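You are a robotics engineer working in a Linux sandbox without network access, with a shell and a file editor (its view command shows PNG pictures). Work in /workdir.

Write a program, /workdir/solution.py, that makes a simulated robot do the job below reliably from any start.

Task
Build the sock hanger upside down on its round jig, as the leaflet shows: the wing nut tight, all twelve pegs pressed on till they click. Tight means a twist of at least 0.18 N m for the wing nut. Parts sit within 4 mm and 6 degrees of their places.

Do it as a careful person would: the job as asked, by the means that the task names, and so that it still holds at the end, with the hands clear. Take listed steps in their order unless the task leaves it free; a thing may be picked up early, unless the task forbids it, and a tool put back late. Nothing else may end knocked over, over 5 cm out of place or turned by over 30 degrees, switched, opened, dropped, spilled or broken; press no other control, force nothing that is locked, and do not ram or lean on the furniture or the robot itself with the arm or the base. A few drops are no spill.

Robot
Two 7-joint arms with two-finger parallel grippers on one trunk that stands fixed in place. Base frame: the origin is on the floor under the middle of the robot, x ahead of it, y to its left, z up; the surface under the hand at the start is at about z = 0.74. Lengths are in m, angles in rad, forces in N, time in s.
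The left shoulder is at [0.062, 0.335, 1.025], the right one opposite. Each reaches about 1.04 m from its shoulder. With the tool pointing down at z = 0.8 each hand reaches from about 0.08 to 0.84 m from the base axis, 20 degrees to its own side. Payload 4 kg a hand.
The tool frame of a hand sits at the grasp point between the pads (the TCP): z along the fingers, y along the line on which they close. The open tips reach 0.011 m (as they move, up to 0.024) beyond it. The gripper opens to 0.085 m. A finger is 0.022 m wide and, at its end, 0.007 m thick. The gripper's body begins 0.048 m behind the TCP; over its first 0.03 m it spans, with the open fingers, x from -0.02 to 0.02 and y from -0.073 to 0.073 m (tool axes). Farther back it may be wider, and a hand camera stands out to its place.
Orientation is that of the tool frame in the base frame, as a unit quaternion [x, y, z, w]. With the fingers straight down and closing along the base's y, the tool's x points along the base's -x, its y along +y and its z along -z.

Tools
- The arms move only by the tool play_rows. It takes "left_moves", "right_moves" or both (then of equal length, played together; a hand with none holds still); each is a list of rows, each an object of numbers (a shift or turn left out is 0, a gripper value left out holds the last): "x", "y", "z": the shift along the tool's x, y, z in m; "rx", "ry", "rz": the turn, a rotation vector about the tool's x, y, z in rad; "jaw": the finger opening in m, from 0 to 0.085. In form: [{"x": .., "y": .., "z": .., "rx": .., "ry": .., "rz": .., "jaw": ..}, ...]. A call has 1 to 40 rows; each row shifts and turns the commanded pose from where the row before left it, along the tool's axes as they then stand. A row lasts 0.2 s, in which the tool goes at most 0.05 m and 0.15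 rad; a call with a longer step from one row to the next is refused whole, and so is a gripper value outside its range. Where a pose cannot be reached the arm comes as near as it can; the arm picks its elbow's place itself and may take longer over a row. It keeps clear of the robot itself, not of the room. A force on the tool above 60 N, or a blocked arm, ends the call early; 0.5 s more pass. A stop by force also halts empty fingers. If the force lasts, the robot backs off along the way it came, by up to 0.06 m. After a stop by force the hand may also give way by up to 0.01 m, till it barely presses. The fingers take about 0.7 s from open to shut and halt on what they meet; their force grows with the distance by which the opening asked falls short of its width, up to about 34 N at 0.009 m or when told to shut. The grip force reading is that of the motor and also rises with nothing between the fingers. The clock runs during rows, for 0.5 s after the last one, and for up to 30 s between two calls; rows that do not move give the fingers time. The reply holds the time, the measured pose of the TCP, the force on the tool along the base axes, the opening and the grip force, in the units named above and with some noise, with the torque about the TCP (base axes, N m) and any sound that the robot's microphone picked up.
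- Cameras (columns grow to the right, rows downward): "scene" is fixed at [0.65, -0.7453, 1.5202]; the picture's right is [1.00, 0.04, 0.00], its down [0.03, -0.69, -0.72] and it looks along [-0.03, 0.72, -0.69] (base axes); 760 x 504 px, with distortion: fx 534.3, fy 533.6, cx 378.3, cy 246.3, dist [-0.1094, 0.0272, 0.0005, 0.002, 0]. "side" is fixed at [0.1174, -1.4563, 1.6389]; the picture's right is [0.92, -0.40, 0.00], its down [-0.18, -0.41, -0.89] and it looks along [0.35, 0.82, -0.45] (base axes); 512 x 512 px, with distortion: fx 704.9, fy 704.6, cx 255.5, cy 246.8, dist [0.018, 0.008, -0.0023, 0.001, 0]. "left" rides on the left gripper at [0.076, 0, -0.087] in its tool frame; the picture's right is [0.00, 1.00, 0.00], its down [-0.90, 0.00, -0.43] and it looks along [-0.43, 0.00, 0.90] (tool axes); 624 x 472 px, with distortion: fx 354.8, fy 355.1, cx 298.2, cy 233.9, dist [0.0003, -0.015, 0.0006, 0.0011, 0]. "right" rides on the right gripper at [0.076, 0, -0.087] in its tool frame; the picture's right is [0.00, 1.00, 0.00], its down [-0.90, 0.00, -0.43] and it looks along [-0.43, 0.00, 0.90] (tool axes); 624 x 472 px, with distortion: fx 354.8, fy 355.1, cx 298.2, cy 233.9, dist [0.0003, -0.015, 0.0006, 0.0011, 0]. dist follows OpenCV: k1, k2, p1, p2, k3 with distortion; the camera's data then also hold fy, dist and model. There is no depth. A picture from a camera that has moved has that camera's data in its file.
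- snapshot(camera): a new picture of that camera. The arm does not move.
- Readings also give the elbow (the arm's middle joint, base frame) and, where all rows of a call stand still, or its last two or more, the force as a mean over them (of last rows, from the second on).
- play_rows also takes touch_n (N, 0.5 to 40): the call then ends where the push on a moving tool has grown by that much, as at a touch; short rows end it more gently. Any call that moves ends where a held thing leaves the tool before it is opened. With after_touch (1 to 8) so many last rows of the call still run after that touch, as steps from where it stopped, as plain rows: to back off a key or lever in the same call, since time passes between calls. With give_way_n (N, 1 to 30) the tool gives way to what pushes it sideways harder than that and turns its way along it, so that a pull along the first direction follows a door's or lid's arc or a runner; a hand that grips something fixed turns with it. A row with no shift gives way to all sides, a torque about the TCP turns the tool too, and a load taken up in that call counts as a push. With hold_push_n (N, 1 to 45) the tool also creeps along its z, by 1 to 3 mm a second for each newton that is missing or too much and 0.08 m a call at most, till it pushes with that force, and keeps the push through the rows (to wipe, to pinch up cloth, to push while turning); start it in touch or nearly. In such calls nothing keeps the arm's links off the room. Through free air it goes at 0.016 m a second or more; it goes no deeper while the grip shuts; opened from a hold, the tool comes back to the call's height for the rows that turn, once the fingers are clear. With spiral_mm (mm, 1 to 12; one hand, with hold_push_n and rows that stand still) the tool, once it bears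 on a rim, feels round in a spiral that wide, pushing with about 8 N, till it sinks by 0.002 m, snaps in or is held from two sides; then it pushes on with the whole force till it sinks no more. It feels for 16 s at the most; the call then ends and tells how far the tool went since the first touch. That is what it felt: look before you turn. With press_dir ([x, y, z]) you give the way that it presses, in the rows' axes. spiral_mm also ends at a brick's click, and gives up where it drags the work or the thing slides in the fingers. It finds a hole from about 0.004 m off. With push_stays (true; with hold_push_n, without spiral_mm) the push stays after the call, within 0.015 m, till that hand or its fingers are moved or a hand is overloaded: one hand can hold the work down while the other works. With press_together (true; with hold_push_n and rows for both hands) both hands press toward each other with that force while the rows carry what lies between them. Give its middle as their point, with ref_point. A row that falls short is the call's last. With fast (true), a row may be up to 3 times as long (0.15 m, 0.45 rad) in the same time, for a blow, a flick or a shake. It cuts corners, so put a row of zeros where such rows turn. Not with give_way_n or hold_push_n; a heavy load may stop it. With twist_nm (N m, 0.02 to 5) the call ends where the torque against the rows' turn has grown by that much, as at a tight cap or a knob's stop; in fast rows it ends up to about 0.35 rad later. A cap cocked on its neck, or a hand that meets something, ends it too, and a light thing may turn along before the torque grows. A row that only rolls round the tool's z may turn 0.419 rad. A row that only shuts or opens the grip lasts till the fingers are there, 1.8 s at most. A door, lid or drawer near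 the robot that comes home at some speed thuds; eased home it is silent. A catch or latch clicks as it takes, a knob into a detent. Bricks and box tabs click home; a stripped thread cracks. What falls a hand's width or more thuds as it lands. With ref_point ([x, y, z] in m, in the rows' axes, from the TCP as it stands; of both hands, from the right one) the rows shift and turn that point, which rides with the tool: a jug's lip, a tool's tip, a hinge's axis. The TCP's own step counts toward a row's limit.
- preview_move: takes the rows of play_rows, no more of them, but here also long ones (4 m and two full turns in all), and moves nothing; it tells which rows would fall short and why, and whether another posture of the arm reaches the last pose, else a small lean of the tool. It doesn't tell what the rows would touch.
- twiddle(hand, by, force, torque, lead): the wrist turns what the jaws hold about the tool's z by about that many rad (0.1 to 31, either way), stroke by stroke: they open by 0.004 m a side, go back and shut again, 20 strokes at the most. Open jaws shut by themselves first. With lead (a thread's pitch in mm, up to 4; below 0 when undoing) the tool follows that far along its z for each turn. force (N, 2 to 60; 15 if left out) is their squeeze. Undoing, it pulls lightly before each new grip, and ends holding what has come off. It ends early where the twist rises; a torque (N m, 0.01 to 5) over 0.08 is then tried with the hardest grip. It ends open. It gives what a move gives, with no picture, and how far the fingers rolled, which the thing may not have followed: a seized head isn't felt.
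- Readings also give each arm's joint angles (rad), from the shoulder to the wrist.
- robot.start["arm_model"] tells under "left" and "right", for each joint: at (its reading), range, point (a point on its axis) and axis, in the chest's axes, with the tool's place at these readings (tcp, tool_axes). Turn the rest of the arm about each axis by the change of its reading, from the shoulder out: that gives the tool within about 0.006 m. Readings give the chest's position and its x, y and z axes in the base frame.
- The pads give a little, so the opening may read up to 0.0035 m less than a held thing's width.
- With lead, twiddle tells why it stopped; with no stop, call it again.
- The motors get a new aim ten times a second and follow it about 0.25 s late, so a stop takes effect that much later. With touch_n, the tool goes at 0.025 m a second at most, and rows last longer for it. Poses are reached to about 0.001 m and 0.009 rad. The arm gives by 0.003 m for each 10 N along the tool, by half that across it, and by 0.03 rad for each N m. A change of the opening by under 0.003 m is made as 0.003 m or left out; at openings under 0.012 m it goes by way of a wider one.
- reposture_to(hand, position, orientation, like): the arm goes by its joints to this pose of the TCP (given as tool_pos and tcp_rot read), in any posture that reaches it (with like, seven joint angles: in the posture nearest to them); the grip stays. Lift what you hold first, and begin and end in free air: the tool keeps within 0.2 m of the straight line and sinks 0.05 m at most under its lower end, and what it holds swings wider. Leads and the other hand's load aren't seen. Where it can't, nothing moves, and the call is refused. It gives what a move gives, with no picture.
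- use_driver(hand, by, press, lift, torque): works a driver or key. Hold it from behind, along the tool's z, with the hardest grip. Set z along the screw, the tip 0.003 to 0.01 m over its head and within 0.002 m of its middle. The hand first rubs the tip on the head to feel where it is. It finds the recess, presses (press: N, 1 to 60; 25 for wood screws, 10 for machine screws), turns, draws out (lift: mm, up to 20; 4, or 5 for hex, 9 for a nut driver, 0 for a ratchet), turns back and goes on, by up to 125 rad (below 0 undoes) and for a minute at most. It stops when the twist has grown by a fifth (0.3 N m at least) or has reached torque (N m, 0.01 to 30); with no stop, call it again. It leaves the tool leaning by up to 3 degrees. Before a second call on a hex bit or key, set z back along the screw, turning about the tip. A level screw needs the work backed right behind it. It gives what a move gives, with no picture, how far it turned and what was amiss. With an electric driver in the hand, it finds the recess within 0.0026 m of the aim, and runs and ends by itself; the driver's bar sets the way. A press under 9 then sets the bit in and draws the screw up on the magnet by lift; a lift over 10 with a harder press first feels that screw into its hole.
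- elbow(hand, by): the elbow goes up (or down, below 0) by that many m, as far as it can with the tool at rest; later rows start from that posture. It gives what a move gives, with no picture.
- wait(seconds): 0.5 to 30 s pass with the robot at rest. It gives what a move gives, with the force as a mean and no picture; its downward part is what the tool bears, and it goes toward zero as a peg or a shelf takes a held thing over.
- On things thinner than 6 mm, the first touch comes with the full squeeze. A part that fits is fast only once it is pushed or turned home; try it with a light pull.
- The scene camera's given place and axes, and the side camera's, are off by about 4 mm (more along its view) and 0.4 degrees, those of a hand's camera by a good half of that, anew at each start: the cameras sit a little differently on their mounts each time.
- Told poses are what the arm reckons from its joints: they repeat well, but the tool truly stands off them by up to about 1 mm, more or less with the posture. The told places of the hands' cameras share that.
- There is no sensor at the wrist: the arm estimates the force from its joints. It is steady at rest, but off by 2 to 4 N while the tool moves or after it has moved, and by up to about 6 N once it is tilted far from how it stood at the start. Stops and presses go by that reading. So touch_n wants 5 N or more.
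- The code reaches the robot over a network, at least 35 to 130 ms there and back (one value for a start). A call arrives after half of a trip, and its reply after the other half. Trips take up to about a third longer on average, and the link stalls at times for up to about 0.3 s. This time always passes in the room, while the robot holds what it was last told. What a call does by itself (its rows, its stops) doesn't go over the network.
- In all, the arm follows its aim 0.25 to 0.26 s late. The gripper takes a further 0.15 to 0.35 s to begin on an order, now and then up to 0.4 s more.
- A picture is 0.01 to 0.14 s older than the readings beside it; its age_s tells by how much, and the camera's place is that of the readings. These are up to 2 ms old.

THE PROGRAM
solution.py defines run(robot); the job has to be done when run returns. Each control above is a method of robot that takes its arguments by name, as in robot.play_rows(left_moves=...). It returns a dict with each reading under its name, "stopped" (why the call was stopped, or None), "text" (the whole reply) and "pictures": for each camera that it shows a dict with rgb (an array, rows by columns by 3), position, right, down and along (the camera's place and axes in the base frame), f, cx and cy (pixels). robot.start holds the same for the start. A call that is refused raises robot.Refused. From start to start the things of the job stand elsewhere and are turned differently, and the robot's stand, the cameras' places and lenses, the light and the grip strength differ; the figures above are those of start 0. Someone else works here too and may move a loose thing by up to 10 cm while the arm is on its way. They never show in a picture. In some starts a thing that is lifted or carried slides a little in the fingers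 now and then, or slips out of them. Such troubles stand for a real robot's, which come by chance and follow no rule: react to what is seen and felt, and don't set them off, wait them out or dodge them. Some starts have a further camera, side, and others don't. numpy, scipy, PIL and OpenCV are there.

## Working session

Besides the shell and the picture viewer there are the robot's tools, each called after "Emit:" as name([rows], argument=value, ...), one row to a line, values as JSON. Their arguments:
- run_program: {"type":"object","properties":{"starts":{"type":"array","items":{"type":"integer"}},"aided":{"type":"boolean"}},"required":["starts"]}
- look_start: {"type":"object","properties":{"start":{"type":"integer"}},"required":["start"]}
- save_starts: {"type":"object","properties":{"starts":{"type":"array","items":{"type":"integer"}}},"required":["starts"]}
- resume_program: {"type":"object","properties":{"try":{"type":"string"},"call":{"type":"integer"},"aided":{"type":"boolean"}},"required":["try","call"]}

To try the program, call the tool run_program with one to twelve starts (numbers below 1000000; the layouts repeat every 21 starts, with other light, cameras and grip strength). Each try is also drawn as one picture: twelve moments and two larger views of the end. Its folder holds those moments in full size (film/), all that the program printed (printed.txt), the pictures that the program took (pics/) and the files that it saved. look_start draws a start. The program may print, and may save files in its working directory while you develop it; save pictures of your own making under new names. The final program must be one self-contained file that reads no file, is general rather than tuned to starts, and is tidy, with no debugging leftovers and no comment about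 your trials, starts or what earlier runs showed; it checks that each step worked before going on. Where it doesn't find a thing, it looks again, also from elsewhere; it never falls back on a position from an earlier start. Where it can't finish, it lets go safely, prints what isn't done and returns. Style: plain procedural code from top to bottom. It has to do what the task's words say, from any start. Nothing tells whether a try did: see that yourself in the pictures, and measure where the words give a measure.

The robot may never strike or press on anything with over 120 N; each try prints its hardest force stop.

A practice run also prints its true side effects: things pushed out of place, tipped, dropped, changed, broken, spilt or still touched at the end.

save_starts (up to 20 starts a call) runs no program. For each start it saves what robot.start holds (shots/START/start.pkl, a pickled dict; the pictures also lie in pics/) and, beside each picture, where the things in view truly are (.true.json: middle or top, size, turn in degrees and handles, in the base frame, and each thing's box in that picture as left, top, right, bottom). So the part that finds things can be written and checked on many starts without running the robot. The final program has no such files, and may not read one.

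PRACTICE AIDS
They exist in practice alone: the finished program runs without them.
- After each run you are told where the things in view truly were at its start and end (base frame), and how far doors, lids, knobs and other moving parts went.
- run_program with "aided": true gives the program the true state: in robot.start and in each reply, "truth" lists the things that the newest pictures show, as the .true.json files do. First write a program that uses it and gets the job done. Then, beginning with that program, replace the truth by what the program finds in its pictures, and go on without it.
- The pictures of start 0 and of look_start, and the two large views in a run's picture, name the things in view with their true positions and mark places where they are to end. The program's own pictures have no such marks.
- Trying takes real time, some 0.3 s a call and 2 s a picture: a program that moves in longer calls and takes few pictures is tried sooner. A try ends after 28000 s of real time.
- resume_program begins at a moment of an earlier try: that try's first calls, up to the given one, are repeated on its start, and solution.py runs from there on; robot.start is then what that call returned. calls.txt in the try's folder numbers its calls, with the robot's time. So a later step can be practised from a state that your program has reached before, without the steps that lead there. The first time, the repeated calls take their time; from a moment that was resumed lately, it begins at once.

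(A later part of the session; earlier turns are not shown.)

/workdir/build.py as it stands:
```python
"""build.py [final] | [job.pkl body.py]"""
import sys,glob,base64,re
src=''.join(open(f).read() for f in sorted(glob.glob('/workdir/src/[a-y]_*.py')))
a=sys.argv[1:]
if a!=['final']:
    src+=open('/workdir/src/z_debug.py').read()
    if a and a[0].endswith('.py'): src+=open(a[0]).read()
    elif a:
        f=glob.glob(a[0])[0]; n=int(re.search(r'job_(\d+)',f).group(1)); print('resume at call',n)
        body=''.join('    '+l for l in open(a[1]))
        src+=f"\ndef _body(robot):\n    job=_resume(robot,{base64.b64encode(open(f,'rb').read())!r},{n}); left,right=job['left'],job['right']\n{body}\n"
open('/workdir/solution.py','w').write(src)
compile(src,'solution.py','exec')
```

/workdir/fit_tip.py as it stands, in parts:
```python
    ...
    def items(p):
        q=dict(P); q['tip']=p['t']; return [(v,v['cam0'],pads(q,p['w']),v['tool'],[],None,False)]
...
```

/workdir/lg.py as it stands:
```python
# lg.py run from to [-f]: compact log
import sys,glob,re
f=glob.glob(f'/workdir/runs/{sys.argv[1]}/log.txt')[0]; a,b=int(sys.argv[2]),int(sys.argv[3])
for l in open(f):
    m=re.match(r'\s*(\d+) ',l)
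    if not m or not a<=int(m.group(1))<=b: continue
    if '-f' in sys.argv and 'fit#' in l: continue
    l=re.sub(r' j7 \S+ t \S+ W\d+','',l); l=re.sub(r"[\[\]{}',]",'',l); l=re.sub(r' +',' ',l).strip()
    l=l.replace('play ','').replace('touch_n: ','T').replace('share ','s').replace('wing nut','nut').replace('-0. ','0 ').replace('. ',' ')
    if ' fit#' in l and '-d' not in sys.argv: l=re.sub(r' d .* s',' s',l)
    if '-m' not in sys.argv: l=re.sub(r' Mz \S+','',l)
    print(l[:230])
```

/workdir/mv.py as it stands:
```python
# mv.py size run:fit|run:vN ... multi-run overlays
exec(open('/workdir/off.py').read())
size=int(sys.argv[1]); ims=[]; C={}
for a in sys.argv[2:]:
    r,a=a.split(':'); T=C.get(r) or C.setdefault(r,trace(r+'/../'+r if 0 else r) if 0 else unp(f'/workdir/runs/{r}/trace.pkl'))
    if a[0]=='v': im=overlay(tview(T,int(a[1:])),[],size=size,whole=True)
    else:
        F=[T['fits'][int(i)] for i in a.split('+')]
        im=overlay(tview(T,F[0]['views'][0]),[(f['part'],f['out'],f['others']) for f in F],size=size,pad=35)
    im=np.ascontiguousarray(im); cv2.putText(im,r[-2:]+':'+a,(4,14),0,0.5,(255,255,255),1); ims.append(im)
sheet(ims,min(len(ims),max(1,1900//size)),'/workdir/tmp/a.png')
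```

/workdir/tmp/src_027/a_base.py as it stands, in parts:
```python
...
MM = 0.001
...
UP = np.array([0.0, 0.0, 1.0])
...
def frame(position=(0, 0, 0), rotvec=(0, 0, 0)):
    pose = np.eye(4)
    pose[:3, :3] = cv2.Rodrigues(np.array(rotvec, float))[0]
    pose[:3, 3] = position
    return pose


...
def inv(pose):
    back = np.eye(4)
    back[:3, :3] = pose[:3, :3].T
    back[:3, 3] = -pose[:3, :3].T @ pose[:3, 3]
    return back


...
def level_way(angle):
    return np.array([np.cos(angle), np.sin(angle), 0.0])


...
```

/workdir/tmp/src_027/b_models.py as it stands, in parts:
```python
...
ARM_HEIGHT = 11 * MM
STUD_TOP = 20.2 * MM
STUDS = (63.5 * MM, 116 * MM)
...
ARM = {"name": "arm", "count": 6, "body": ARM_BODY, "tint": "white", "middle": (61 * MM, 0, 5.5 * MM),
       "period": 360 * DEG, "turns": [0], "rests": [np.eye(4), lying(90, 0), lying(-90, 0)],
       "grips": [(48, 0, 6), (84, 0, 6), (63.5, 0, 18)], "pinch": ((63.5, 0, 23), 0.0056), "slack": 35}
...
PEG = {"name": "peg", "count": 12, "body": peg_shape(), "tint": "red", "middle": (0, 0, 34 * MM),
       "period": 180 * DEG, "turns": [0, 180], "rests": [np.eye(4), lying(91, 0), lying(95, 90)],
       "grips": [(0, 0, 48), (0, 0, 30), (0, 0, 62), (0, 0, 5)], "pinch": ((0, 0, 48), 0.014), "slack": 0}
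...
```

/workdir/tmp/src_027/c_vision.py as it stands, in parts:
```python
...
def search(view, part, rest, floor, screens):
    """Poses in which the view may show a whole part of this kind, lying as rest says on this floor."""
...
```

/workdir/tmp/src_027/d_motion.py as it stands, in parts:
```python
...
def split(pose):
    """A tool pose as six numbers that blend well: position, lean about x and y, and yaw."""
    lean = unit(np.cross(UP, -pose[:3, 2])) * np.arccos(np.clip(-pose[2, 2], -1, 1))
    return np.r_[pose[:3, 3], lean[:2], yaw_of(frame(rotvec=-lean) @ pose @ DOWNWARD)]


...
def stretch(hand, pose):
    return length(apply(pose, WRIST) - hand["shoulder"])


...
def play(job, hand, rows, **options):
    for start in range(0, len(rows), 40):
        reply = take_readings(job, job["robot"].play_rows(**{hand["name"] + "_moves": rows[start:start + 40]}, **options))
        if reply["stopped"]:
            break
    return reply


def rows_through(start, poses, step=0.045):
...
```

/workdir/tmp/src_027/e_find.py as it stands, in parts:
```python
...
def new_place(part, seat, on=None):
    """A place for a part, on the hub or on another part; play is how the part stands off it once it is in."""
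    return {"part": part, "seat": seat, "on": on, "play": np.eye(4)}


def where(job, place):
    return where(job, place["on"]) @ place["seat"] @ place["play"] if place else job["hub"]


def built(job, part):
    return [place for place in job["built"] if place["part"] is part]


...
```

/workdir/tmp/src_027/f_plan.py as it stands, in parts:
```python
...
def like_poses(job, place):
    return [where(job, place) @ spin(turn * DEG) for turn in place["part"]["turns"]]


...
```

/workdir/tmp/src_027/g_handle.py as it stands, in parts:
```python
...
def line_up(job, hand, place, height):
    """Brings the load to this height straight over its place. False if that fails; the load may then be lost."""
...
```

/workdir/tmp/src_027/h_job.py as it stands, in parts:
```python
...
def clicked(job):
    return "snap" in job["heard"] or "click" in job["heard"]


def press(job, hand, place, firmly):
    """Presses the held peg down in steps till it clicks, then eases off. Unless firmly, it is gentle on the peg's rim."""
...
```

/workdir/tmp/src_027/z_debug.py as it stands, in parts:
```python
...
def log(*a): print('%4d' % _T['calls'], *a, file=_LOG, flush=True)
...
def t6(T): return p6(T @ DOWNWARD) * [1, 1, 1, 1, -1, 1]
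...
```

View /workdir/tmp/a.png

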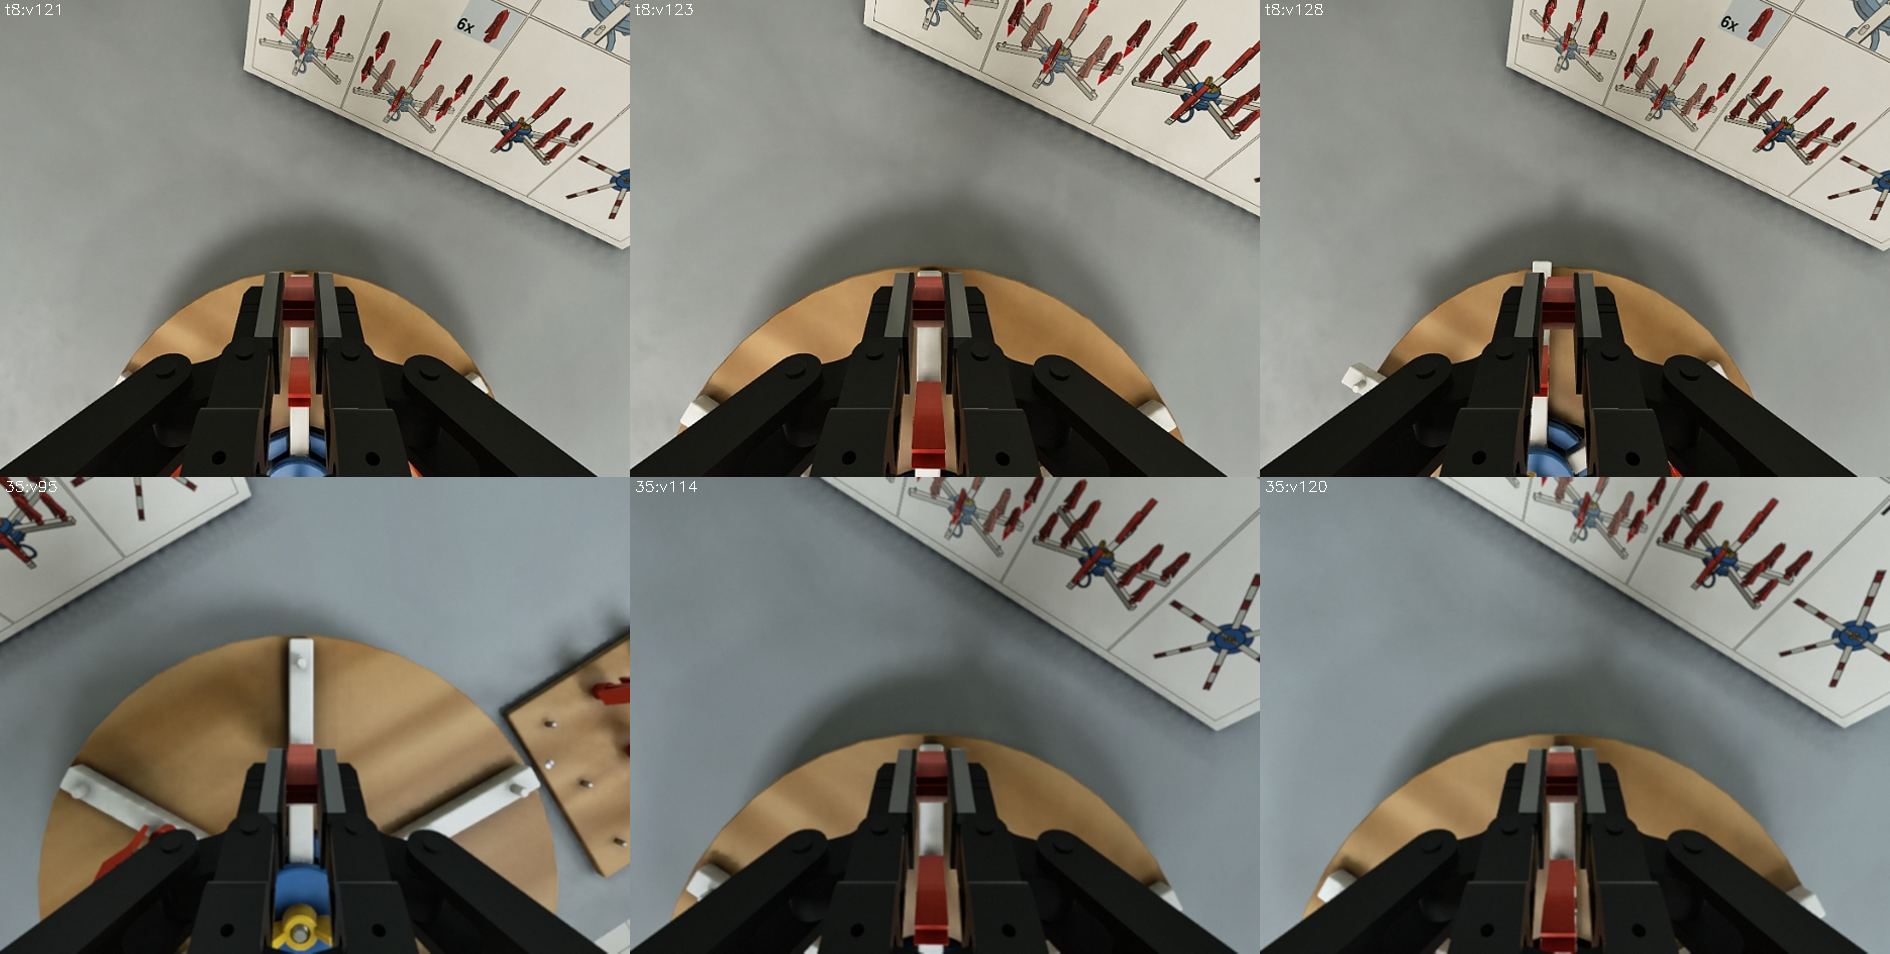

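```bash
cd /workdir; cat > tmp/t33.py <<'E'
import sys,glob,re,numpy as np
np.set_printoptions(precision=1,suppress=True,linewidth=200)
rows=[]
for f in sorted(sum((glob.glob(f'/workdir/runs/{a}*/log.txt') for a in sys.argv[1:]),[])):
    L=open(f).read().split('\n'); cur=None; out=[]
    for l in L:
        m=re.search(r'play r (\d+) \[(.*?)\] F \[(.*?)\]',l)
        if m:
            rec=(np.array(m.group(2).split(),float),np.array(m.group(3).replace(',',' ').split(),float),'snap' in l)
            last=rec
            if cur is not None: cur.append(rec)
        if 'lined True' in l: cur=[last]; first=True
        if '> let_go' in l or '> fetch' in l: cur=None
        if 'pressed' in l and cur:
            if first:
                p0,f0,_=cur[0]; u=np.array([np.cos(p0[3]*np.pi/180),np.sin(p0[3]*np.pi/180)]); v=np.array([-u[1],u[0]])
                body=cur[1:-1]; sn=body[-1][2]; pre=body[-2] if sn and len(body)>1 else body[-1]
                ab=float(l.split(']')[1].split()[0])
                rows.append((f.split('/')[-2],*p0[[0,1,3,4]],len(body),pre[1][2]-f0[2],(pre[1]-f0)[:2]@u,(pre[1]-f0)[:2]@v,(pre[0]-p0)[:2]@u,pre[0][4]-p0[4],body[0][0][2]-p0[2],pre[0][2]-p0[2],sn,ab))
            first=False
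import collections
by=collections.defaultdict(list)
for r in rows: by[r[0]].append(r)
for k,v in by.items():
    a=np.array([r[1:] for r in v],float); s=a[a[:,12]>0]
    print(k,'Fpre med/max %.0f %.0f'%(np.median(s[:,5]),s[:,5].max()),'first dz',np.round(np.median(a[:,10]),1),'fails',[tuple(np.round(r[[0,1,3,10,13]],1).tolist()) for r in a if not r[12]])
a=np.array([r[1:] for r in rows],float); a=a[a[:,12]>0]
for p in (-15,-25,-32,-38):
    b=a[abs(a[:,3]-p)<3]
    if len(b): print(p,len(b),'Fu/Fz',np.round(np.percentile(b[:,6]/b[:,5],[10,50,90])*100),'Fv/Fz',np.round(np.percentile(b[:,7]/b[:,5],[10,50,90])*100),'du',np.percentile(b[:,8],[10,50,90]),'dpitch',np.percentile(b[:,9],[10,50,90]),'N/step',np.percentile(b[:,5]/(b[:,4]-1),[10,50,90]))
np.save('/workdir/tmp/press.npy',a)
E
python tmp/t33.py 024 025 027
```

```text
024_start1 Fpre med/max 19 25 first dz -5.2 fails []
024_start10 Fpre med/max 24 24 first dz -5.1 fails []
024_start7 Fpre med/max 15 15 first dz -6.1 fails []
024_start8 Fpre med/max 18 26 first dz -6.5 fails []
025_start1 Fpre med/max 20 27 first dz -6.2 fails [(565.8, 76.2, -15.4, -3.2, 8.5)]
025_start10 Fpre med/max 20 27 first dz -6.1 fails [(799.4, 62.5, -31.5, -3.2, 8.5)]
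025_start18 Fpre med/max 16 26 first dz -6.4 fails []
025_start21 Fpre med/max 18 23 first dz -5.9 fails []
025_start28 Fpre med/max 18 25 first dz -5.8 fails []
025_start30 Fpre med/max 18 26 first dz -6.0 fails []
025_start32 Fpre med/max 21 26 first dz -6.1 fails [(796.3, -63.6, -31.6, -3.5, 8.7)]
025_start33 Fpre med/max 16 26 first dz -6.9 fails []
025_start34 Fpre med/max 16 26 first dz -6.5 fails []
025_start35 Fpre med/max 17 26 first dz -5.8 fails []
025_start8 Fpre med/max 17 25 first dz -6.4 fails []
027_start1 Fpre med/max 20 26 first dz -7.9 fails []
027_start15 Fpre med/max 17 26 first dz -6.3 fails []
027_start21 Fpre med/max 18 28 first dz -6.7 fails []
027_start35 Fpre med/max 19 26 first dz -4.9 fails [(752.2, -44.1, -23.9, -2.0, 9.2), (796.0, 63.8, -29.9, -2.0, 9.2), (795.3, 62.4, -30.8, -3.4, 9.4)]
027_start36 Fpre med/max 18 24 first dz -7.1 fails []
027_start37 Fpre med/max 17 27 first dz -6.4 fails []
027_start38 Fpre med/max 14 24 first dz -5.4 fails [(611.2, 48.4, -16.0, -3.2, 9.2)]
027_start39 Fpre med/max 13 25 first dz -5.4 fails [(692.0, 128.5, -31.9, -2.8, 9.5), (677.5, -138.5, -14.8, -4.0, 8.3)]
027_start40 Fpre med/max 14 27 first dz -7.0 fails []
027_start42 Fpre med/max 20 26 first dz -6.5 fails []
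027_start43 Fpre med/max 14 22 first dz -5.5 fails []
027_start8 Fpre med/max 13 19 first dz -13.0 fails [(799.7, 61.8, -31.5, -2.5, 8.5), (796.6, 60.3, -36.4, -4.3, 9.2), (799.9, 53.5, -31.5, -13.9, -5.6), (800.4, 53.9, -31.2, -12.6, -5.0), (801.7, 49.2, -31.7, -13.9, -5.5), (801.6, 48.4, -31.7, -12.7, -4.9), (803.2, 45.7, -31.7, -13.7, -5.0), (802.9, 45.8, -31.4, -13.3, -4.8), (804.5, 45.8, -31.9, -13.7, -4.6), (804.2, 45.8, -31.4, -12.8, -5.0), (803.0, 43.5, -32.0, -15.3, -6.0), (803.7, 44.4, -31.5, -13.5, -4.9), (803.8, 44.5, -31.6, -13.9, -4.8), (803.8, 43.4, -31.5, -12.7, -5.2), (803.5, 43.0, -31.3, -12.8, -4.6), (803.7, 43.5, -31.5, -13.7, -4.9), (803.0, 43.6, -31.5, -13.9, -5.6), (804.3, 43.5, -31.7, -12.4, -4.7), (806.8, 40.7, -31.5, -13.2, -5.4), (807.5, 40.1, -31.4, -13.3, -4.8), (809.8, 35.8, -31.5, -13.2, -4.5), (810.5, 35.4, -31.4, -14.7, -5.7), (810.9, 35.9, -31.5, -12.7, -4.8), (810.2, 35.4, -31.8, -13.2, -5.0)]
-15 136 Fu/Fz [ 2. 12. 30.] Fv/Fz [-23.  -1.  20.] du [-0.9 -0.4  0.1] dpitch [-0.5 -0.2 -0.1] N/step [5.8 6.7 8.1]
-25 66 Fu/Fz [10. 18. 34.] Fv/Fz [-21.   2.  19.] du [-3.3 -0.5 -0. ] dpitch [-1.2 -0.4 -0.2] N/step [4.5 5.3 6.2]
-32 52 Fu/Fz [11. 20. 31.] Fv/Fz [-18.   2.  23.] du [-3.4 -0.3  0.3] dpitch [-1.6 -0.6 -0.2] N/step [3.9 4.8 6. ]
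-38 22 Fu/Fz [13. 19. 23.] Fv/Fz [-23. -15.  19.] du [-0.6 -0.1  0.4] dpitch [-0.9 -0.5 -0.2] N/step [5.  5.4 6.5]
```

```bash
cd /workdir; ls runs/027_start8/job_04* runs/027_start35/job_037* runs/027_start35/job_049*; cat > tmp/b1.py <<'E'
hand=right; place=max([new_place(PEG, frame((STUDS[1], 0, ARM_HEIGHT)), arm) for arm in built(job, ARM)],key=lambda p: where(job,p)[0,3]+where(job,p)[1,3]*.3)
easiest = min(like_poses(job, place), key=lambda pose: stretch(hand, pose @ hand["load"]["grasp"]))
place["seat"] = inv(where(job, place["on"])) @ easiest
line_up(job,hand,place,STUD_TOP-ARM_HEIGHT+4*MM)
def show(tag,f0,p0):
    u=level_way(split(p0)[5]); v=np.cross(UP,u); d=hand['force']-f0; b=(hand['pose']@inv(hand['load']['grasp']))[:3,3]-(p0@inv(hand['load']['grasp']))[:3,3]
    log('EXP',tag,'F',np.array([d@u,d@v,d[2]]),'base',np.array([b@u,b@v,b[2]])/MM,'pitch %.1f'%(t6(hand['pose'])[4]-t6(p0)[4]))
p0=hand['pose']; f0=hand['force']; u=level_way(split(p0)[5]); v=np.cross(UP,u)
aim=p0
def go(goal,tag):
    nonlocal aim
    play(job,hand,rows_through(aim,[goal],0.004)+[{'x':0.0}]*2); aim=goal; show(tag,f0,p0)
for du,dv,dz in [(0,0,4),(0,0,8),(0,0,12),(0,0,16),(1,0,16),(2,0,16),(3,0,16),(4,0,16),(5,0,16),(3,0,16),(3,2,16),(3,-2,16),(3,0,16),(4,0,20),(5,0,24),(6,0,28),(7,0,32),(8,0,36)]:
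    go(frame((du*u+dv*v-dz*UP)*MM)@p0,(du,dv,dz))
    if clicked(job): break
go(hand['pose'],'ease')
E
python build.py 'runs/027_start8/job_0495_fetch.pkl' tmp/b1.py
```

```text
runs/027_start35/job_0375_fetch.pkl
runs/027_start35/job_0491_fetch.pkl
runs/027_start8/job_0414_fetch.pkl
runs/027_start8/job_0433_fetch.pkl
runs/027_start8/job_0452_fetch.pkl
runs/027_start8/job_0466_fill.pkl
runs/027_start8/job_0473_fetch.pkl
runs/027_start8/job_0488_hunt.pkl
runs/027_start8/job_0495_fetch.pkl
resume at call 495
```

Emit:
resume_program(try="027_start8", call=495)

```text
start 8: the program ran to its end; ended at 1073 s after 26 calls; force stops 0; side effects: sd peg7 is still touched; picture: runs/028_start8/film.png
truly, at the start (base frame, m): hanger arm middle [0.535, 0.233, 0.75], turned 93.0 degrees; hanger arm middle [0.581, 0.279, 0.75], turned 89.0 degrees; hanger arm middle [0.638, 0.25, 0.75], turned 90.0 degrees; hanger arm middle [0.684, 0.248, 0.75], turned 99.0 degrees; hanger arm middle [0.856, 0.159, 0.75], turned 109.0 degrees; hanger arm middle [0.758, 0.259, 0.75], turned 89.0 degrees; hub cover middle [0.819, -0.248, 0.744], turned -72.0 degrees; hanger peg middle [0.555, -0.218, 0.784], turned -90.0 degrees; hanger peg middle [0.555, -0.266, 0.784], turned -90.0 degrees; hanger peg middle [0.555, -0.314, 0.784], turned -90.0 degrees; hanger peg middle [0.555, -0.362, 0.784], turned -90.0 degrees; hanger peg middle [0.61, -0.218, 0.784], turned -90.0 degrees; hanger peg middle [0.61, -0.266, 0.784], turned -90.0 degrees; hanger peg middle [0.61, -0.314, 0.784], turned -90.0 degrees; hanger peg middle [0.61, -0.362, 0.784], turned -90.0 degrees; hanger peg middle [0.665, -0.218, 0.784], turned -90.0 degrees
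truly, at the end (base frame, m): hanger arm middle [0.755, -0.041, 0.833], turned -32.0 degrees; hanger arm middle [0.758, 0.04, 0.833], turned 27.0 degrees; hanger arm middle [0.688, 0.083, 0.833], turned 88.0 degrees; hanger arm middle [0.683, -0.08, 0.833], turned -92.0 degrees; hanger arm middle [0.616, 0.045, 0.833], turned 148.0 degrees; hanger arm middle [0.613, -0.037, 0.833], turned -151.0 degrees; hub cover middle [0.685, 0.002, 0.838], turned -15.0 degrees; hanger peg middle [0.756, -0.042, 0.868], turned 148.0 degrees; hanger peg middle [0.612, -0.038, 0.868], turned -152.0 degrees; hanger peg middle [0.555, -0.314, 0.784], turned -90.0 degrees; hanger peg middle [0.555, -0.362, 0.784], turned -90.0 degrees; hanger peg middle [0.688, 0.085, 0.868], turned -91.0 degrees; hanger peg middle [0.682, -0.082, 0.868], turned 87.0 degrees; hanger peg middle [0.805, 0.065, 0.872], turned -152.0 degrees; hanger peg middle [0.61, -0.362, 0.784], turned -90.0 degrees; hanger peg middle [0.761, 0.041, 0.868], turned 27.0 degrees
```

```bash
cd /workdir; grep -E "EXP|lined|heard|Trace|Error" runs/028_start8/log.txt | cut -c1-200
```

```text
 502   lined True [ 0.3 12.4  0.6]
 503 EXP (0, 0, 4) F [-0.1  0.   2.7] base [ 0.1 -0.2 -0.8] pitch -0.1
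 504 EXP (0, 0, 8) F [1.1 0.1 5.3] base [-0.1 -0.4 -1.6] pitch -0.2
 505 EXP (0, 0, 12) F [2.4 0.1 8.6] base [-0.3 -0.5 -2.1] pitch -0.3
 506 EXP (0, 0, 16) F [ 2.9 -0.4 11.2] base [-0.4 -0.4 -2.4] pitch -0.5
 507 EXP (1, 0, 16) F [ 2.8 -0.2 11.1] base [-0.4 -0.4 -2.4] pitch -0.5
 508 EXP (2, 0, 16) F [ 0.9 -0.2 11.2] base [-0.4 -0.2 -2.4] pitch -0.8
 509 EXP (3, 0, 16) F [ 0.4 -0.4 11.1] base [-0.4 -0.3 -2.4] pitch -0.9
 510 EXP (4, 0, 16) F [-1.9 -0.6 10.6] base [-0.3 -0.3 -2.6] pitch -1.2
 511 EXP (5, 0, 16) F [-3.6 -0.2 10. ] base [-0.1 -0.2 -2.6] pitch -1.4
 512 EXP (3, 0, 16) F [-0.1 -0.6 11.2] base [-0.3 -0.2 -2.6] pitch -1.1
 513 EXP (3, 2, 16) F [ 0.5 -1.5 11.4] base [-0.3  0.  -2.7] pitch -1.0
 514 EXP (3, -2, 16) F [-0.1  0.5 10.9] base [-0.4 -0.1 -2.7] pitch -1.1
 515 EXP (3, 0, 16) F [ 0.5 -0.3 11.2] base [-0.4 -0.2 -2.7] pitch -1.0
 516 EXP (4, 0, 20) F [-0.1 -0.5 13.9] base [-0.4 -0.2 -2.8] pitch -1.3
 517 EXP (5, 0, 24) F [ 0.3 -0.1 16. ] base [-0.2 -0.2 -3.7] pitch -1.5
 518 EXP (6, 0, 28) F [ 0.3 -0.8 19. ] base [-0.3 -0.2 -4. ] pitch -1.9
 519 EXP (7, 0, 32) F [ 0.4 -0.2 21.3] base [-0.3 -0.  -4.4] pitch -2.1
 520 EXP (8, 0, 36) F [ 1.1 -0.7 24.5] base [-0.4  0.  -4.9] pitch -2.4
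 521 EXP ease F [-1.  -0.2  1.2] base [ 0.2  0.5 -4.8] pitch -2.4
```

```bash
cd /workdir; for f in runs/025_start{8,35,1,10}/log.txt runs/027_*/log.txt; do echo "$f hubz $(grep -E '^ *[0-9]+ hub \[' $f | awk -F'[][]' '{split($2,a," "); printf "%s ",a[3]}') above $(grep 'pressed.*snap' $f | awk -F']' '{split($2,a," "); printf "%s ",a[1]}')"; done; python lg.py 025_start8 0 2000 | grep -B9 -m1 "pressed" | cut -c1-120
```

```text
runs/025_start8/log.txt hubz 822.9 823.1  above 0.2 1.2 0.9 0.8 0.6 0.8 -0.6 1.0 0.9 0.2 0.7 1.1 
runs/025_start35/log.txt hubz 824.1 823.5  above -3.8 1.5 1.2 1.3 1.6 1.3 0.9 2.1 0.7 0.6 1.0 0.4 
runs/025_start1/log.txt hubz 822.1 823.4  above 0.6 0.5 -0.2 0.4 -0.0 0.3 -0.7 0.7 -0.8 2.3 0.7 
runs/025_start10/log.txt hubz 824.1 823.2  above -5.0 0.5 0.5 0.8 0.6 0.7 3.7 1.2 1.3 0.9 1.0 1.1 
runs/027_start1/log.txt hubz 822.1 823.5  above -1.8 -0.9 -1.3 -1.1 -0.8 -0.7 1.2 -1.7 -1.1 -1.3 -0.9 0.9 
runs/027_start15/log.txt hubz 822.6 822.8  above -0.5 0.3 0.3 0.5 1.0 0.4 -0.5 -0.5 0.3 0.3 0.5 1.7 
runs/027_start21/log.txt hubz 822.8 823.1  above -0.2 0.4 0.3 0.4 0.8 0.9 -0.4 -0.0 0.2 0.8 -0.8 0.6 
runs/027_start35/log.txt hubz 824.1 823.5  above 0.9 1.5 4.4 1.1 1.5 1.6 3.6 2.5 1.6 1.7 1.5 1.4 
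runs/027_start36/log.txt hubz 822.5 823.6  above -1.0 -1.4 -0.9 -0.4 -0.8 -0.5 -1.5 -0.9 1.0 -0.7 0.4 -0.9 
runs/027_start37/log.txt hubz 822.3 822.5  above 0.2 0.7 0.2 0.2 2.0 0.1 0.2 0.5 0.5 -0.6 0.7 0.5 
runs/027_start38/log.txt hubz 823.8 823.2  above 1.8 2.3 2.9 4.5 1.6 2.2 1.5 1.1 3.7 1.7 1.3 0.7 
runs/027_start39/log.txt hubz 823.8 822.7  above 2.4 3.2 1.2 2.3 3.5 2.2 2.1 4.7 2.8 1.4 2.0 0.2 
runs/027_start40/log.txt hubz 822.7 823.  above -1.9 0.9 0.3 0.4 0.8 0.3 -0.7 -0.4 0.4 0.7 0.5 1.0 
runs/027_start42/log.txt hubz 822.9 823.1  above 0.5 0.5 0.4 0.1 0.9 0.7 -1.4 -0.6 0.8 -0.1 0.9 0.8 
runs/027_start43/log.txt hubz 823.6 822.9  above 1.1 2.0 2.1 1.5 1.7 1.5 2.1 2.6 1.5 1.3 2.4 2.5 
runs/027_start8/log.txt hubz 822.9 823.1  above 0.4 1.1 1.0 0.7 0.8 0.9 
269 fit#122 v73 peg held 761.1 34.4 846.8 -154.5 -0.2 0.2 s0.96
269 hub v73 684.8 -1.7 25.9 -0.2 -0.7 -0.4 -0.1 -0.3 -0.8 s 58009906
269 lined True 0.5 12.7 0.3
270 r 6 756.1 32.4 910 -154.5 -25.1 0.2 F -3.0 -0.8 8.4 w 12.1
271 r 4 756 32.4 909.1 -154.5 -25.2 0.3 F -4.4 -1.4 12.9 w 12.1
272 r 4 755.8 32.5 908.1 -154.6 -25.4 0.4 F -4.3 -2.4 15.4 w 12.1
273 r 4 755.9 32.7 907.6 -154.6 -25.5 0.4 F -6.3 -3.5 20.1 w 12.1
274 r 4 756.9 33.3 902.9 -154.5 -26 0.3 F -5.1 -1.8 19.2 w 12.1 heard: snap
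275 r 5 756.8 33.1 903 -154.4 -26.1 0.2 F 0.7 -0.2 2.2 w 12.1
275 pressed 2.5 0.3 1 0.2 heard: snapTraceback (most recent call last):
  File "/workdir/lg.py", line 12, in <module>
    print(l[:230])
    ~~~~~^^^^^^^^^
BrokenPipeError: [Errno 32] Broken pipe
```

```bash
cd /workdir; python lg.py 027_start21 176 270 2>/dev/null| cut -c1-150 | head -110; python lg.py 027_start38 28 60 2>/dev/null | cut -c1-150
```

```text
176 fit#39 v52 arm 656.4 218.4 747.1 58.3 0.1 -90 s0.68
177 l 3 669.2 285.2 801.5 148.1 0.3 0.1 F 0.1 0.0 -0.2 w 22.1
178 l 3 670.2 284.1 770.1 148.1 -0.2 -0.1 F -0.3 -0.7 1.3 w 22.1 T14
179 l 3 669.6 284.4 766.2 148.7 0.3 0 F -0.5 -0.2 0.2 w 22.1
180 l 1 669.6 284.4 766.3 148.7 0.2 0.1 F -0.4 -0.3 0.2 w 5.6
181 l 5 670.4 284.5 783.9 148.1 -0.2 -0.2 F 0.6 -1.3 0.4 w 5.6
181 > put_down left arm
182 l 5 711.1 331.4 801.5 148.5 0 0.3 F 0.4 -0.5 -0.9 w 5.6
183 l 3 711.9 330.8 780.8 148.4 0.2 -0.3 F 0.9 -1.6 -1.0 w 5.6
184 l 3 711.9 331.1 766.2 148.4 0 0.1 F -1.4 -0.9 2.5 w 5.6 T14
184 > let_go left
185 l 1 711.8 330.9 765 148.4 -0.1 0.2 F 1.0 -1.1 0.2 w 22.1
186 l 3 711.6 331.2 795.7 148.4 -0.1 0.1 F 0.5 -2.0 0.5 w 22.1
186 > note_loss arm
186 > hunt left arm
187 l 20 717.6 220.6 878.9 -140.7 -22 -24.9 F 3.5 -3.1 0.4 w 85.2
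189 l 9 703.9 302.4 909.2 -141 -4.8 -0.2 F 0.5 -0.7 -0.3 w 85.2
191 l 9 625.7 332.3 878.3 -140.6 -22 25.1 F 0.1 -0.1 0.6 w 85.2
192 scan v53 arm True missing 0 W604
192 loose (a 727 319 741 58 0.68)
192 > pick_up left arm
193 l 29 721.6 312.3 816.7 58 -4.9 0.1 F -0.1 -0.6 0.0 w 31.9
194 fit#40 v56 arm 695.4 268.4 740.8 58.2 0.1 0 s0.47
195 l 3 722.1 312.3 802.7 58 -4.9 0.1 F -0.1 0.8 0.2 w 31.9
196 l 3 721.4 310.1 771.8 58.5 -5.4 -0.1 F 0.2 -0.5 1.8 w 31.9 T14
197 l 3 720.5 310.1 767.1 58.6 -4.9 0.1 F -0.3 -0.1 1.2 w 31.9
198 l 1 720.6 310 767.3 58 -4.9 0.1 F -0.5 0.6 1.5 w 12.0
199 l 5 721.3 308.7 785.4 58.5 -4.9 0.1 F 0.2 -1.0 -0.2 w 12.0
199 > line_up left arm
200 l 16 725.4 309.1 803.6 149.9 -5.4 -0.1 F 0.2 -0.2 -0.4 w 12.0
201 l 12 624.1 35.1 892.5 149.8 -4.9 0 F 0.1 -0.1 0.0 w 12.0
202 fit#41 v57 arm held 667.2 10.9 866.5 149.8 0.2 0 s0.25
202 fit#42 v57 arm held 669.1 9.8 864 149.8 2.8 0 s0.32
202 fit#43 v57 arm held 658.2 15.8 853.9 148 -29.5 0.8 s0.26
202 fit#44 v57 arm held 667.3 10.8 864.8 149.8 3.1 0 s0.31
202 fit#45 v57 arm held 657.6 16.1 852.7 147.9 -31 0.8 s0.21
202 fit#46 v57 arm held 665.7 11.8 864.5 149.8 3.3 0 s0.23
202 fit#47 v57 arm held 669.2 9.7 864.5 149.8 3.3 0 s0.31
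202 hub v57 685.3 -0.4 89.8 -0.2 0.7 0.7 -0.2 0.1 s 869699
202 lined False 0.6 43.4 0.
202 > give_back left
202 > put_down left arm
203 l 11 736.1 312.8 892 149.8 -4.9 -0.1 F 0.3 0.0 -0.8 w 12.0
204 l 5 735.5 312.7 781.5 149.8 -4.9 0 F -0.2 -1.1 0.0 w 12.0
205 l 3 736.5 312.6 770.9 149.4 -4.5 0.4 F -1.0 -2.0 6.9 w 12.0 T14
205 > let_go left
206 l 1 736.2 312.6 770.6 149.4 -4.3 0.4 F -0.3 -0.7 0.1 w 31.9
207 l 3 734.1 315.3 795.8 149.4 -4.8 0.1 F -0.3 -0.6 -0.5 w 31.9
207 > fetch left
207 > pick_up left arm
208 l 8 731.6 314.8 816.9 150 -5.2 0 F 1.5 -0.3 0.9 w 31.9
209 fit#48 v58 arm 779 287.8 740.4 149.5 0 0 s0.61
210 l 3 733.5 314.5 802.7 149.4 -4.8 0.1 F -0.8 -1.0 -0.4 w 31.9
211 l 3 736.7 312 770.9 149.5 -5.3 -0.1 F 0.7 -0.6 0.3 w 31.9 T14
212 l 3 737.4 313 768.2 150 -4.9 0.1 F 0.9 -0.8 -0.3 w 31.9
213 l 1 737.4 313 768.1 150 -4.9 0.1 F 0.9 -1.0 -0.3 w 12.0
214 l 5 736.6 312.3 785.2 149.5 -4.9 0.1 F 1.5 -0.1 -0.5 w 12.0
214 > line_up left arm
215 l 4 737 312.3 803.8 149.5 -5.3 -0.1 F 0.7 -0.4 -1.3 w 12.0
216 l 13 625.8 34.7 893.9 150 -5 0 F -0.5 -0.2 -2.5 w 12.0
217 fit#49 v59 arm held 669.9 10.1 866.6 150 0 0.1 s0.34
217 fit#50 v59 arm held 669.5 10.4 863.2 150 -0.2 0.1 s0.34
217 fit#51 v59 arm held 658.8 16.3 853.8 148.2 -32.1 0.8 s0.30
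217 fit#52 v59 arm held 669.5 10.4 863.4 150 -0.2 0.1 s0.31
217 fit#53 v59 arm held 658.3 16.6 853.2 148.2 -33.3 0.8 s0.24
217 fit#54 v59 arm held 666.4 12.1 864.4 150 0.7 0.1 s0.31
217 fit#55 v59 arm held 669.6 10.4 863.4 150 0.1 0.1 s0.31
217 hub v59 685.5 -0.3 89.6 0 1.1 1 0 0.3 s 869599
218 l 5 623.5 35.4 865.7 149.5 -5 -0.1 F 0.8 -0.2 0.1 w 12.0
219 fit#56 v60 arm held 667.2 10.3 838.3 149.5 0 0.1 s0.38
219 fit#57 v60 arm held 667 10.4 835.9 149.5 0.4 0.1 s0.39
219 fit#58 v60 arm held 656.5 16.2 823.8 147.6 -32.3 0.8 s0.29
219 fit#59 v60 arm held 666.8 10.6 835.8 149.5 0 0.1 s0.36
219 fit#60 v60 arm held 654.9 17 822.4 147.5 -34.4 0.9 s0.23
219 fit#61 v60 arm held 665.1 11.5 836.6 149.5 0.9 0.1 s0.40
219 fit#62 v60 arm held 666.9 10.5 835.9 149.5 0.5 0.1 s0.38
219 hub v60 685.1 -0.3 90 -0.3 0.9 0.6 -0.3 -0.1 s 999799
219 lined True 0.2 15.2 0.4
220 l 3 624.3 34.4 858.5 149.9 -6.4 -0.1 F -1.5 1.3 12.1 w 12.0 T14
221 fit#63 v61 arm held 668.8 9 832.2 149.9 1.6 0 s0.40
221 fit#64 v61 arm held 668.8 8.9 831.2 149.9 3.2 0 s0.36
221 fit#65 v61 arm held 659.7 13.8 820 148.2 -27.9 0.6 s0.30
221 fit#66 v61 arm held 667.6 9.7 832.1 149.9 3.3 0 s0.39
221 fit#67 v61 arm held 657.3 15.2 817.7 148 -31.3 0.6 s0.24
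221 fit#68 v61 arm held 667 10 831.7 149.9 3.8 0 s0.53
221 fit#69 v61 arm held 668.8 8.9 831.3 149.9 3.5 0 s0.40
221 hub v61 685.4 -0.7 90 -0.3 0.7 0.6 -0.4 -0.1 s 999899
221 > line_up left arm
222 l 4 622.3 35.2 884.7 149.8 -3.5 -0.1 F 1.3 0.0 0.0 w 12.0
223 fit#70 v62 arm held 665.5 10.5 855.8 149.8 -1.2 0 s0.36
223 fit#71 v62 arm held 665.3 10.6 853.9 149.8 -0.1 0 s0.33
223 fit#72 v62 arm held 656.5 16.3 843.1 151.7 -29.2 -0.8 s0.27
223 fit#73 v62 arm held 665.3 10.7 853.8 149.8 -0.4 0 s0.32
223 fit#74 v62 arm held 653.8 17.9 841.5 152 -32.6 -0.9 s0.26
223 fit#75 v62 arm held 662.1 12.6 855.3 149.8 0.8 0 s0.31
223 fit#76 v62 arm held 665.4 10.6 854.1 149.8 0.2 0 s0.33
223 hub v62 685.4 -0.5 89.7 -0.1 0.6 0.9 -0.1 0.2 s 969589
224 l 5 623.4 34.9 865.6 149.8 -4.6 0.1 F 1.1 -0.9 -0.5 w 12.0
225 fit#77 v63 arm held 667.1 10.2 838.1 149.8 0 0.1 s0.38
225 fit#78 v63 arm held 667.1 10.2 837 149.8 1.4 0.1 s0.40
225 fit#79 v63 arm held 656.8 15.6 823.9 147.8 -31.7 0.9 s0.36
225 fit#80 v63 arm held 667.1 10.2 836.9 149.8 1.3 0.1 s0.38
225 fit#81 v63 arm held 654.6 16.9 822.9 147.7 -34.2 0.9 s0.21
225 fit#82 v63 arm held 665.5 11.1 838.1 149.8 2.2 0.1 s0.47
225 fit#83 v63 arm held 667.2 10.1 837.1 149.8 1.7 0.1 s0.38
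225 hub v63 685.3 -0.5 89.9 -0.3 0.7 0.6 -0.3 -0.1 s 999799
225 lined True 0.1 15 0.2
226 l 3 626.3 33.4 858.1 149.8 -6 0.1 F -0.9 0.0 10.5 w 12.0 T14
227 fit#84 v64 arm held 670.7 8.1 831.7 149.7 1.7 0 s0.37
227 fit#85 v64 arm held 670.9 8 830.7 149.7 3.2 0 s0.40
28 scan v11 arm False missing 0 W123
28 > hunt left arm
28 loose (a 715 301 741 84 0.99) (a 636 292 741 85 0.95) (a 673 248 741 91 1.0) (a 846 298 741 69 0.97) (a 591 248 741 94 0.93) (a 533 226 741 80 0.85
28 loose (a 715 301 741 84 0.99) (a 636 292 741 85 0.95) (a 673 248 741 91 1.0) (a 846 298 741 69 0.97) (a 591 248 741 94 0.93) (a 533 226 741 80 0.85
28 > fill
28 > fetch left
28 > pick_up left arm
29 l 18 592.3 239.3 817.8 94.4 -5 0 F -2.4 -1.0 0.6 w 22.0
30 fit#0 v13 arm 595.5 187.2 740.4 94 0 0 s0.92
31 l 3 592.6 240.3 801.9 94.1 -5 0 F -1.9 -2.2 -0.3 w 22.0
32 l 3 592.1 236 771.3 93.4 -4.9 0.1 F -1.7 -1.7 0.2 w 22.0 T14
33 l 3 592.1 235.3 767.5 93.9 -4.9 0.1 F -2.5 -1.5 -0.4 w 22.0
34 l 1 592.1 235.4 767.6 94 -5.4 0.3 F -3.7 -0.5 -0.7 w 12.9
35 l 5 591.4 235.9 785.7 93.9 -4.9 0.1 F -1.8 -1.9 -1.5 w 12.9
35 > line_up left arm
36 l 7 725 260.4 803.5 90.2 -5 -0.3 F -2.7 -0.8 -0.7 w 12.9
37 l 9 683.7 68.2 892.8 90.1 -4.9 -0.1 F -2.3 -0.8 0.2 w 12.9
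38 fit#1 v14 arm held 682.9 19.2 866.6 90.1 -0.1 -0.2 s0.51
38 fit#2 v14 arm held 683.1 23.2 864.2 90.8 -9.9 -0.3 s0.81
38 fit#3 v14 arm held 683.1 23.2 864.2 90.8 -9.5 -0.3 s0.81
38 fit#4 v14 arm held 683.2 22.4 858.6 90.8 -13.2 -0.3 s0.66
38 fit#5 v14 arm held 683.1 23.3 864.3 90.8 -10.1 -0.3 s0.82
38 fit#6 v14 arm held 683 19 869.2 89.7 8.6 -0.2 s0.69
38 fit#7 v14 arm held 683 18.5 869.9 89.6 10.7 -0.2 s0.71
38 hub v14 684.2 -0.6 30 s 9
39 l 7 685.4 67.9 863.3 89.5 -14.4 0.2 F -2.6 -1.4 6.1 w 13.3
40 fit#8 v15 arm held 684.4 17.9 842.5 90.2 -0.6 0.3 s0.88
40 hub v15 684.4 -0.4 29.8 s 9
41 l 4 685.7 69.4 859.1 89.1 -15.3 -0.1 F -2.8 -3.0 6.0 w 12.9
42 fit#9 v16 arm held 684.2 18.3 839.2 89.4 0.5 -0.1 s0.98
42 hub v16 684.1 -0.5 29.8 s 9
43 l 4 685.7 71.9 857.5 89 -15 -0.4 F -2.3 -3.1 5.0 w 12.9
44 fit#10 v17 arm held 684.1 20.9 837.7 89.2 0.4 -0.2 s1.00
44 hub v17 684.1 -0.4 29.9 s 9
44 lined True 0.4 14.5 0.8
45 l 3 686.2 72.9 849.5 89.6 -14.4 -0.3 F -4.1 -0.6 13.7 w 12.9 T14
46 fit#11 v18 arm held 685.3 21.9 828.7 89.6 -0.4 -0.2 s0.96
46 hub v18 684.9 0.4 29.6 s 8
46 > line_up left arm
47 l 4 684.8 74.3 881.2 89.9 -14.9 0.2 F -3.0 -0.5 -1.0 w 13.3
48 fit#12 v19 arm held 683.7 23 860.6 89.9 -0.1 0.4 s0.95
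48 hub v19 684.2 1.9 32.5 s 9
49 l 5 682.5 73.6 858.9 92.4 -15.2 -0.2 F -2.3 -1.5 0.8 w 12.9
50 fit#13 v20 arm held 683.9 22.5 838 92.5 0 0 s0.96
50 hub v20 684.4 1.8 32.4 s 9
50 lined True 0.4 14.8 0.1
51 l 3 682.7 73.4 849.5 92.5 -14.6 -0.4 F -2.8 0.0 8.8 w 12.9 T14
52 fit#14 v21 arm held 684.4 22.5 827.9 92.6 -0.8 -0.2 s1.00
52 hub v21 684.5 1.4 31.8 s 8
52 > line_up left arm
53 l 4 682.9 74.9 886.5 91.6 -16.2 0 F -2.0 -0.6 0.7 w 12.9
54 fit#15 v22 arm held 683.7 23.4 866 91.8 0.6 0.1 s0.92
54 hub v22 684.3 1.8 32.4 s 9
55 l 5 682.4 73.8 859.1 92.2 -15.5 0.2 F -1.0 -2.6 0.5 w 12.9
56 fit#16 v23 arm held 683.1 22.1 837.4 92.2 -0.1 0.4 s0.96
56 hub v23 684.1 1.4 32.3 s 8
56 lined True 0.3 14.3 0.4
57 l 3 681.8 73.5 849.4 92.2 -15.1 -0.4 F -1.7 -1.7 6.5 w 12.9 T14
58 fit#17 v24 arm held 683.5 22.2 827.2 92.3 -0.7 -0.3 s1.00
58 hub v24 684.3 1.2 32.2 s 8
58 > give_back left
58 > put_down left arm
59 l 10 765.3 313.2 885.4 92.2 -16.2 -0.1 F -3.1 0.8 -1.2 w 12.9
60 l 5 764.9 310.7 777.7 92 -15.8 -0.2 F -3.6 -0.2 -1.5 w 12.9
```

```bash
cd /workdir; python mv.py 630 027_start21:v52 027_start21:v54 027_start21:40 027_start21:48 027_start21:v58 027_start21:v60; python lg.py 027_start21 60 176 -f 2>/dev/null| grep -v " l [0-9]" | cut -c1-220; python lg.py 027_start21 360 550 -f 2>/dev/null| grep -v " [lr] [0-9].*w [0-9.]*\( T14\)\?$" | cut -c1-220
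```

```text
61 hub v22 686.1 0.2 90.1 -0.3 s 99
61 lined True 0.3 15 0.5
63 hub v23 686.1 0.1 89.7 0.1 s 99
63 > let_go left
65 > is_in_place left arm
66 hub v24 685.8 0.1 89.6 0.1 s 99
66 in place True
66 > fetch left
66 > pick_up left arm
73 > line_up left arm
74 > note_loss
74 > let_go left
76 lined False
76 > fetch left
76 > hunt left arm
82 scan v26 arm True missing 0 W307
82 loose (a 568 162 741 110 0.99) (a 790 226 741 87 0.91) (a 846 206 741 98 0.9) (a/90 683 273 741 58 0.74)
82 > pick_up left arm
89 > line_up left arm
92 hub v30 685.5 0 89.8 -0.2 0.5 s 879
94 hub v31 685.6 0.2 90 -0.3 0.2 s 999
94 lined True 0.4 15.2 0.3
96 hub v32 685.7 0.1 89.1 0.7 1.1 s 999
96 > let_go left
98 > is_in_place left arm
99 hub v33 685.8 0.1 89.6 0.1 0.6 s 999
99 in place True
99 > fetch left
99 > pick_up left arm
106 > put_down left arm
109 > let_go left
111 > pick_up left arm
118 > line_up left arm
122 hub v36 685.7 0.2 89.8 -0.1 0.5 0 s 9887
124 hub v37 685.6 0 89.7 0 0.5 0 s 9999
126 hub v38 685.8 0.1 89.7 0 0.5 -0.1 s 9999
126 lined True 0.5 15.4 0.3
128 hub v39 685.7 0 89.6 0.1 0.7 0 s 9999
128 > let_go left
130 > is_in_place left arm
131 hub v40 685.8 0 89.5 0.2 0.8 0.1 s 9989
131 in place True
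131 > fetch left
131 > pick_up left arm
138 > put_down left arm
141 > let_go left
143 > pick_up left arm
150 > line_up left arm
153 hub v43 685.6 -0.5 89.6 0.2 0.7 0.9 -0.3 s 80999
155 hub v44 685.6 -0.4 89.7 0.2 0.6 0.8 -0.3 s 89999
157 hub v45 685.7 0 89.8 0.3 0.5 0.7 -0.4 s 89999
157 lined True 0.6 16.1 0.3
159 hub v46 685.2 -0.5 89.9 0.2 0.6 0.6 -0.5 s 89999
159 > let_go left
161 > is_in_place left arm
162 hub v47 685.5 -0.5 89.8 0.3 0.7 0.7 -0.3 s 89999
162 in place True
162 > fetch left
162 > pick_up left arm
166 > note_loss
166 > let_go left
168 > hunt left arm
174 scan v49 arm True missing 0 W523
174 loose (a/90 684 273 741 59 0.68)
174 > pick_up left arm
361 hub v109 685.3 0.1 89.9 -0.5 0.6 0.7 -0.5 0.1 s 979799
363 hub v110 685.2 -0.1 90 -0.6 0.6 0.6 -0.6 0 s 999799
363 lined True 0.4 14.6 0.3
365 hub v111 685.2 -0.3 90.1 -0.6 0.6 0.6 -0.6 0 s 999999
365 > give_back left
365 > put_down left arm
368 > let_go left
370 > fetch left
370 > pick_up left arm
377 > line_up left arm
379 l 13 734.9 311.4 892.4 150 -5.1 0.2 F -0.3 -0.5 0.2 w 0.0 stopped in row 4 (left hand): the held thing left the tool; the commanded pose is now the measured one heard: thud
379 > note_loss
379 > let_go left
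381 lined False
381 > fetch left
381 > hunt left arm
387 scan v113 arm True missing 0 W990
387 loose (a/90 730 320 741 150 0.72)
387 > pick_up left arm
394 > put_down left arm
397 > let_go left
399 > note_loss arm
399 > hunt left arm
405 scan v117 arm True missing 0 W1066
405 loose (a 726 323 741 180 0.8)
405 > pick_up left arm
412 > line_up left arm
415 hub v121 685.1 0 90.2 -0.7 0.6 0.4 -0.8 -0.1 s 969599
417 hub v122 685 0.1 90.3 -0.9 0.6 0.3 -0.9 -0.3 s 999799
417 lined True 0.1 15.2 0.2
419 hub v123 685.4 -0.3 90.3 -0.8 0.6 0.3 -0.9 -0.3 s 999999
419 > let_go left
421 > is_in_place left arm
422 hub v124 685.4 -0.3 90.3 -0.9 0.7 0.2 -0.9 -0.4 s 989699
422 in place True
422 > change_hands
423 > fill
423 > fetch right
423 > pick_up right cover
430 > line_up right cover
433 hub v126 684.9 -0.5 90.4 -0.8 0.3 0.2 -1 -0.4 -0.1 s 7499805
435 hub v127 685.5 0 90.4 -0.7 0.3 0.2 -1.1 -0.4 -0.1 s 6998900
437 hub v128 685.3 0.2 90.3 -0.6 0.4 0.3 -1 -0.4 -0.1 s 7988900
437 lined True 0.4 27 0.1
439 hub v129 686 0.4 89.9 0.3 0.5 0.9 -0.6 -1.8 1.5 s 9598954
439 > let_go right
441 > is_in_place right cover
442 hub v130 685.5 0.3 90.1 -0.3 0.5 0.7 -0.8 -1.8 1.5 s 8999968
442 in place True
442 > fill
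442 > fetch right
442 > pick_up right nut
449 > put_down right nut
452 > let_go right
454 > pick_up right nut
461 > line_up right nut
463 r 13 705.8 -113.3 901.8 -62.3 0.3 -0.3 F 1.7 0.8 -0.3 w 0.0 stopped in row 8 (right hand): the held thing left the tool; the commanded pose is now the measured one heard: thud
463 > note_loss
463 > let_go right
465 lined False
465 > fetch right
465 > hunt right nut
471 scan v133 nut True missing 0 W1185
477 scan v136 nut True missing 0 W1216
477 loose (w 717 -173 741 57 0.84)
477 > pick_up right nut
483 > note_loss
483 > let_go right
485 > hunt right nut
491 scan v140 nut True missing 0 W1266
491 loose (w/87 739 -189 741 102 0.72)
491 > pick_up right nut
498 > put_down right nut
499 r 32 740.8 -221.4 882.2 -149.3 -3.4 -4.6 F 0.7 0.4 -1.4 w 0.0 stopped in row 12 (right hand): the held thing left the tool; the commanded pose is now the measured one heard: thud
499 > note_loss
499 > let_go right
501 > hunt right nut
507 scan v144 nut True missing 0 W1321
513 scan v147 nut True missing 0 W1367
513 loose (w/93 714 -364 740 -67 0.68)
513 > pick_up right nut
520 > put_down right nut
523 > let_go right
525 > note_loss nut
525 > hunt right nut
531 scan v151 nut True missing 0 W1465
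531 loose (w/87 785 -317 741 -142 0.77)
531 > pick_up right nut
538 > put_down right nut
541 > let_go right
543 > note_loss nut
543 > hunt right nut
549 scan v155 nut True missing 0 W1525
549 loose (w 765 -373 741 -6 0.83)
549 > pick_up right nut
```

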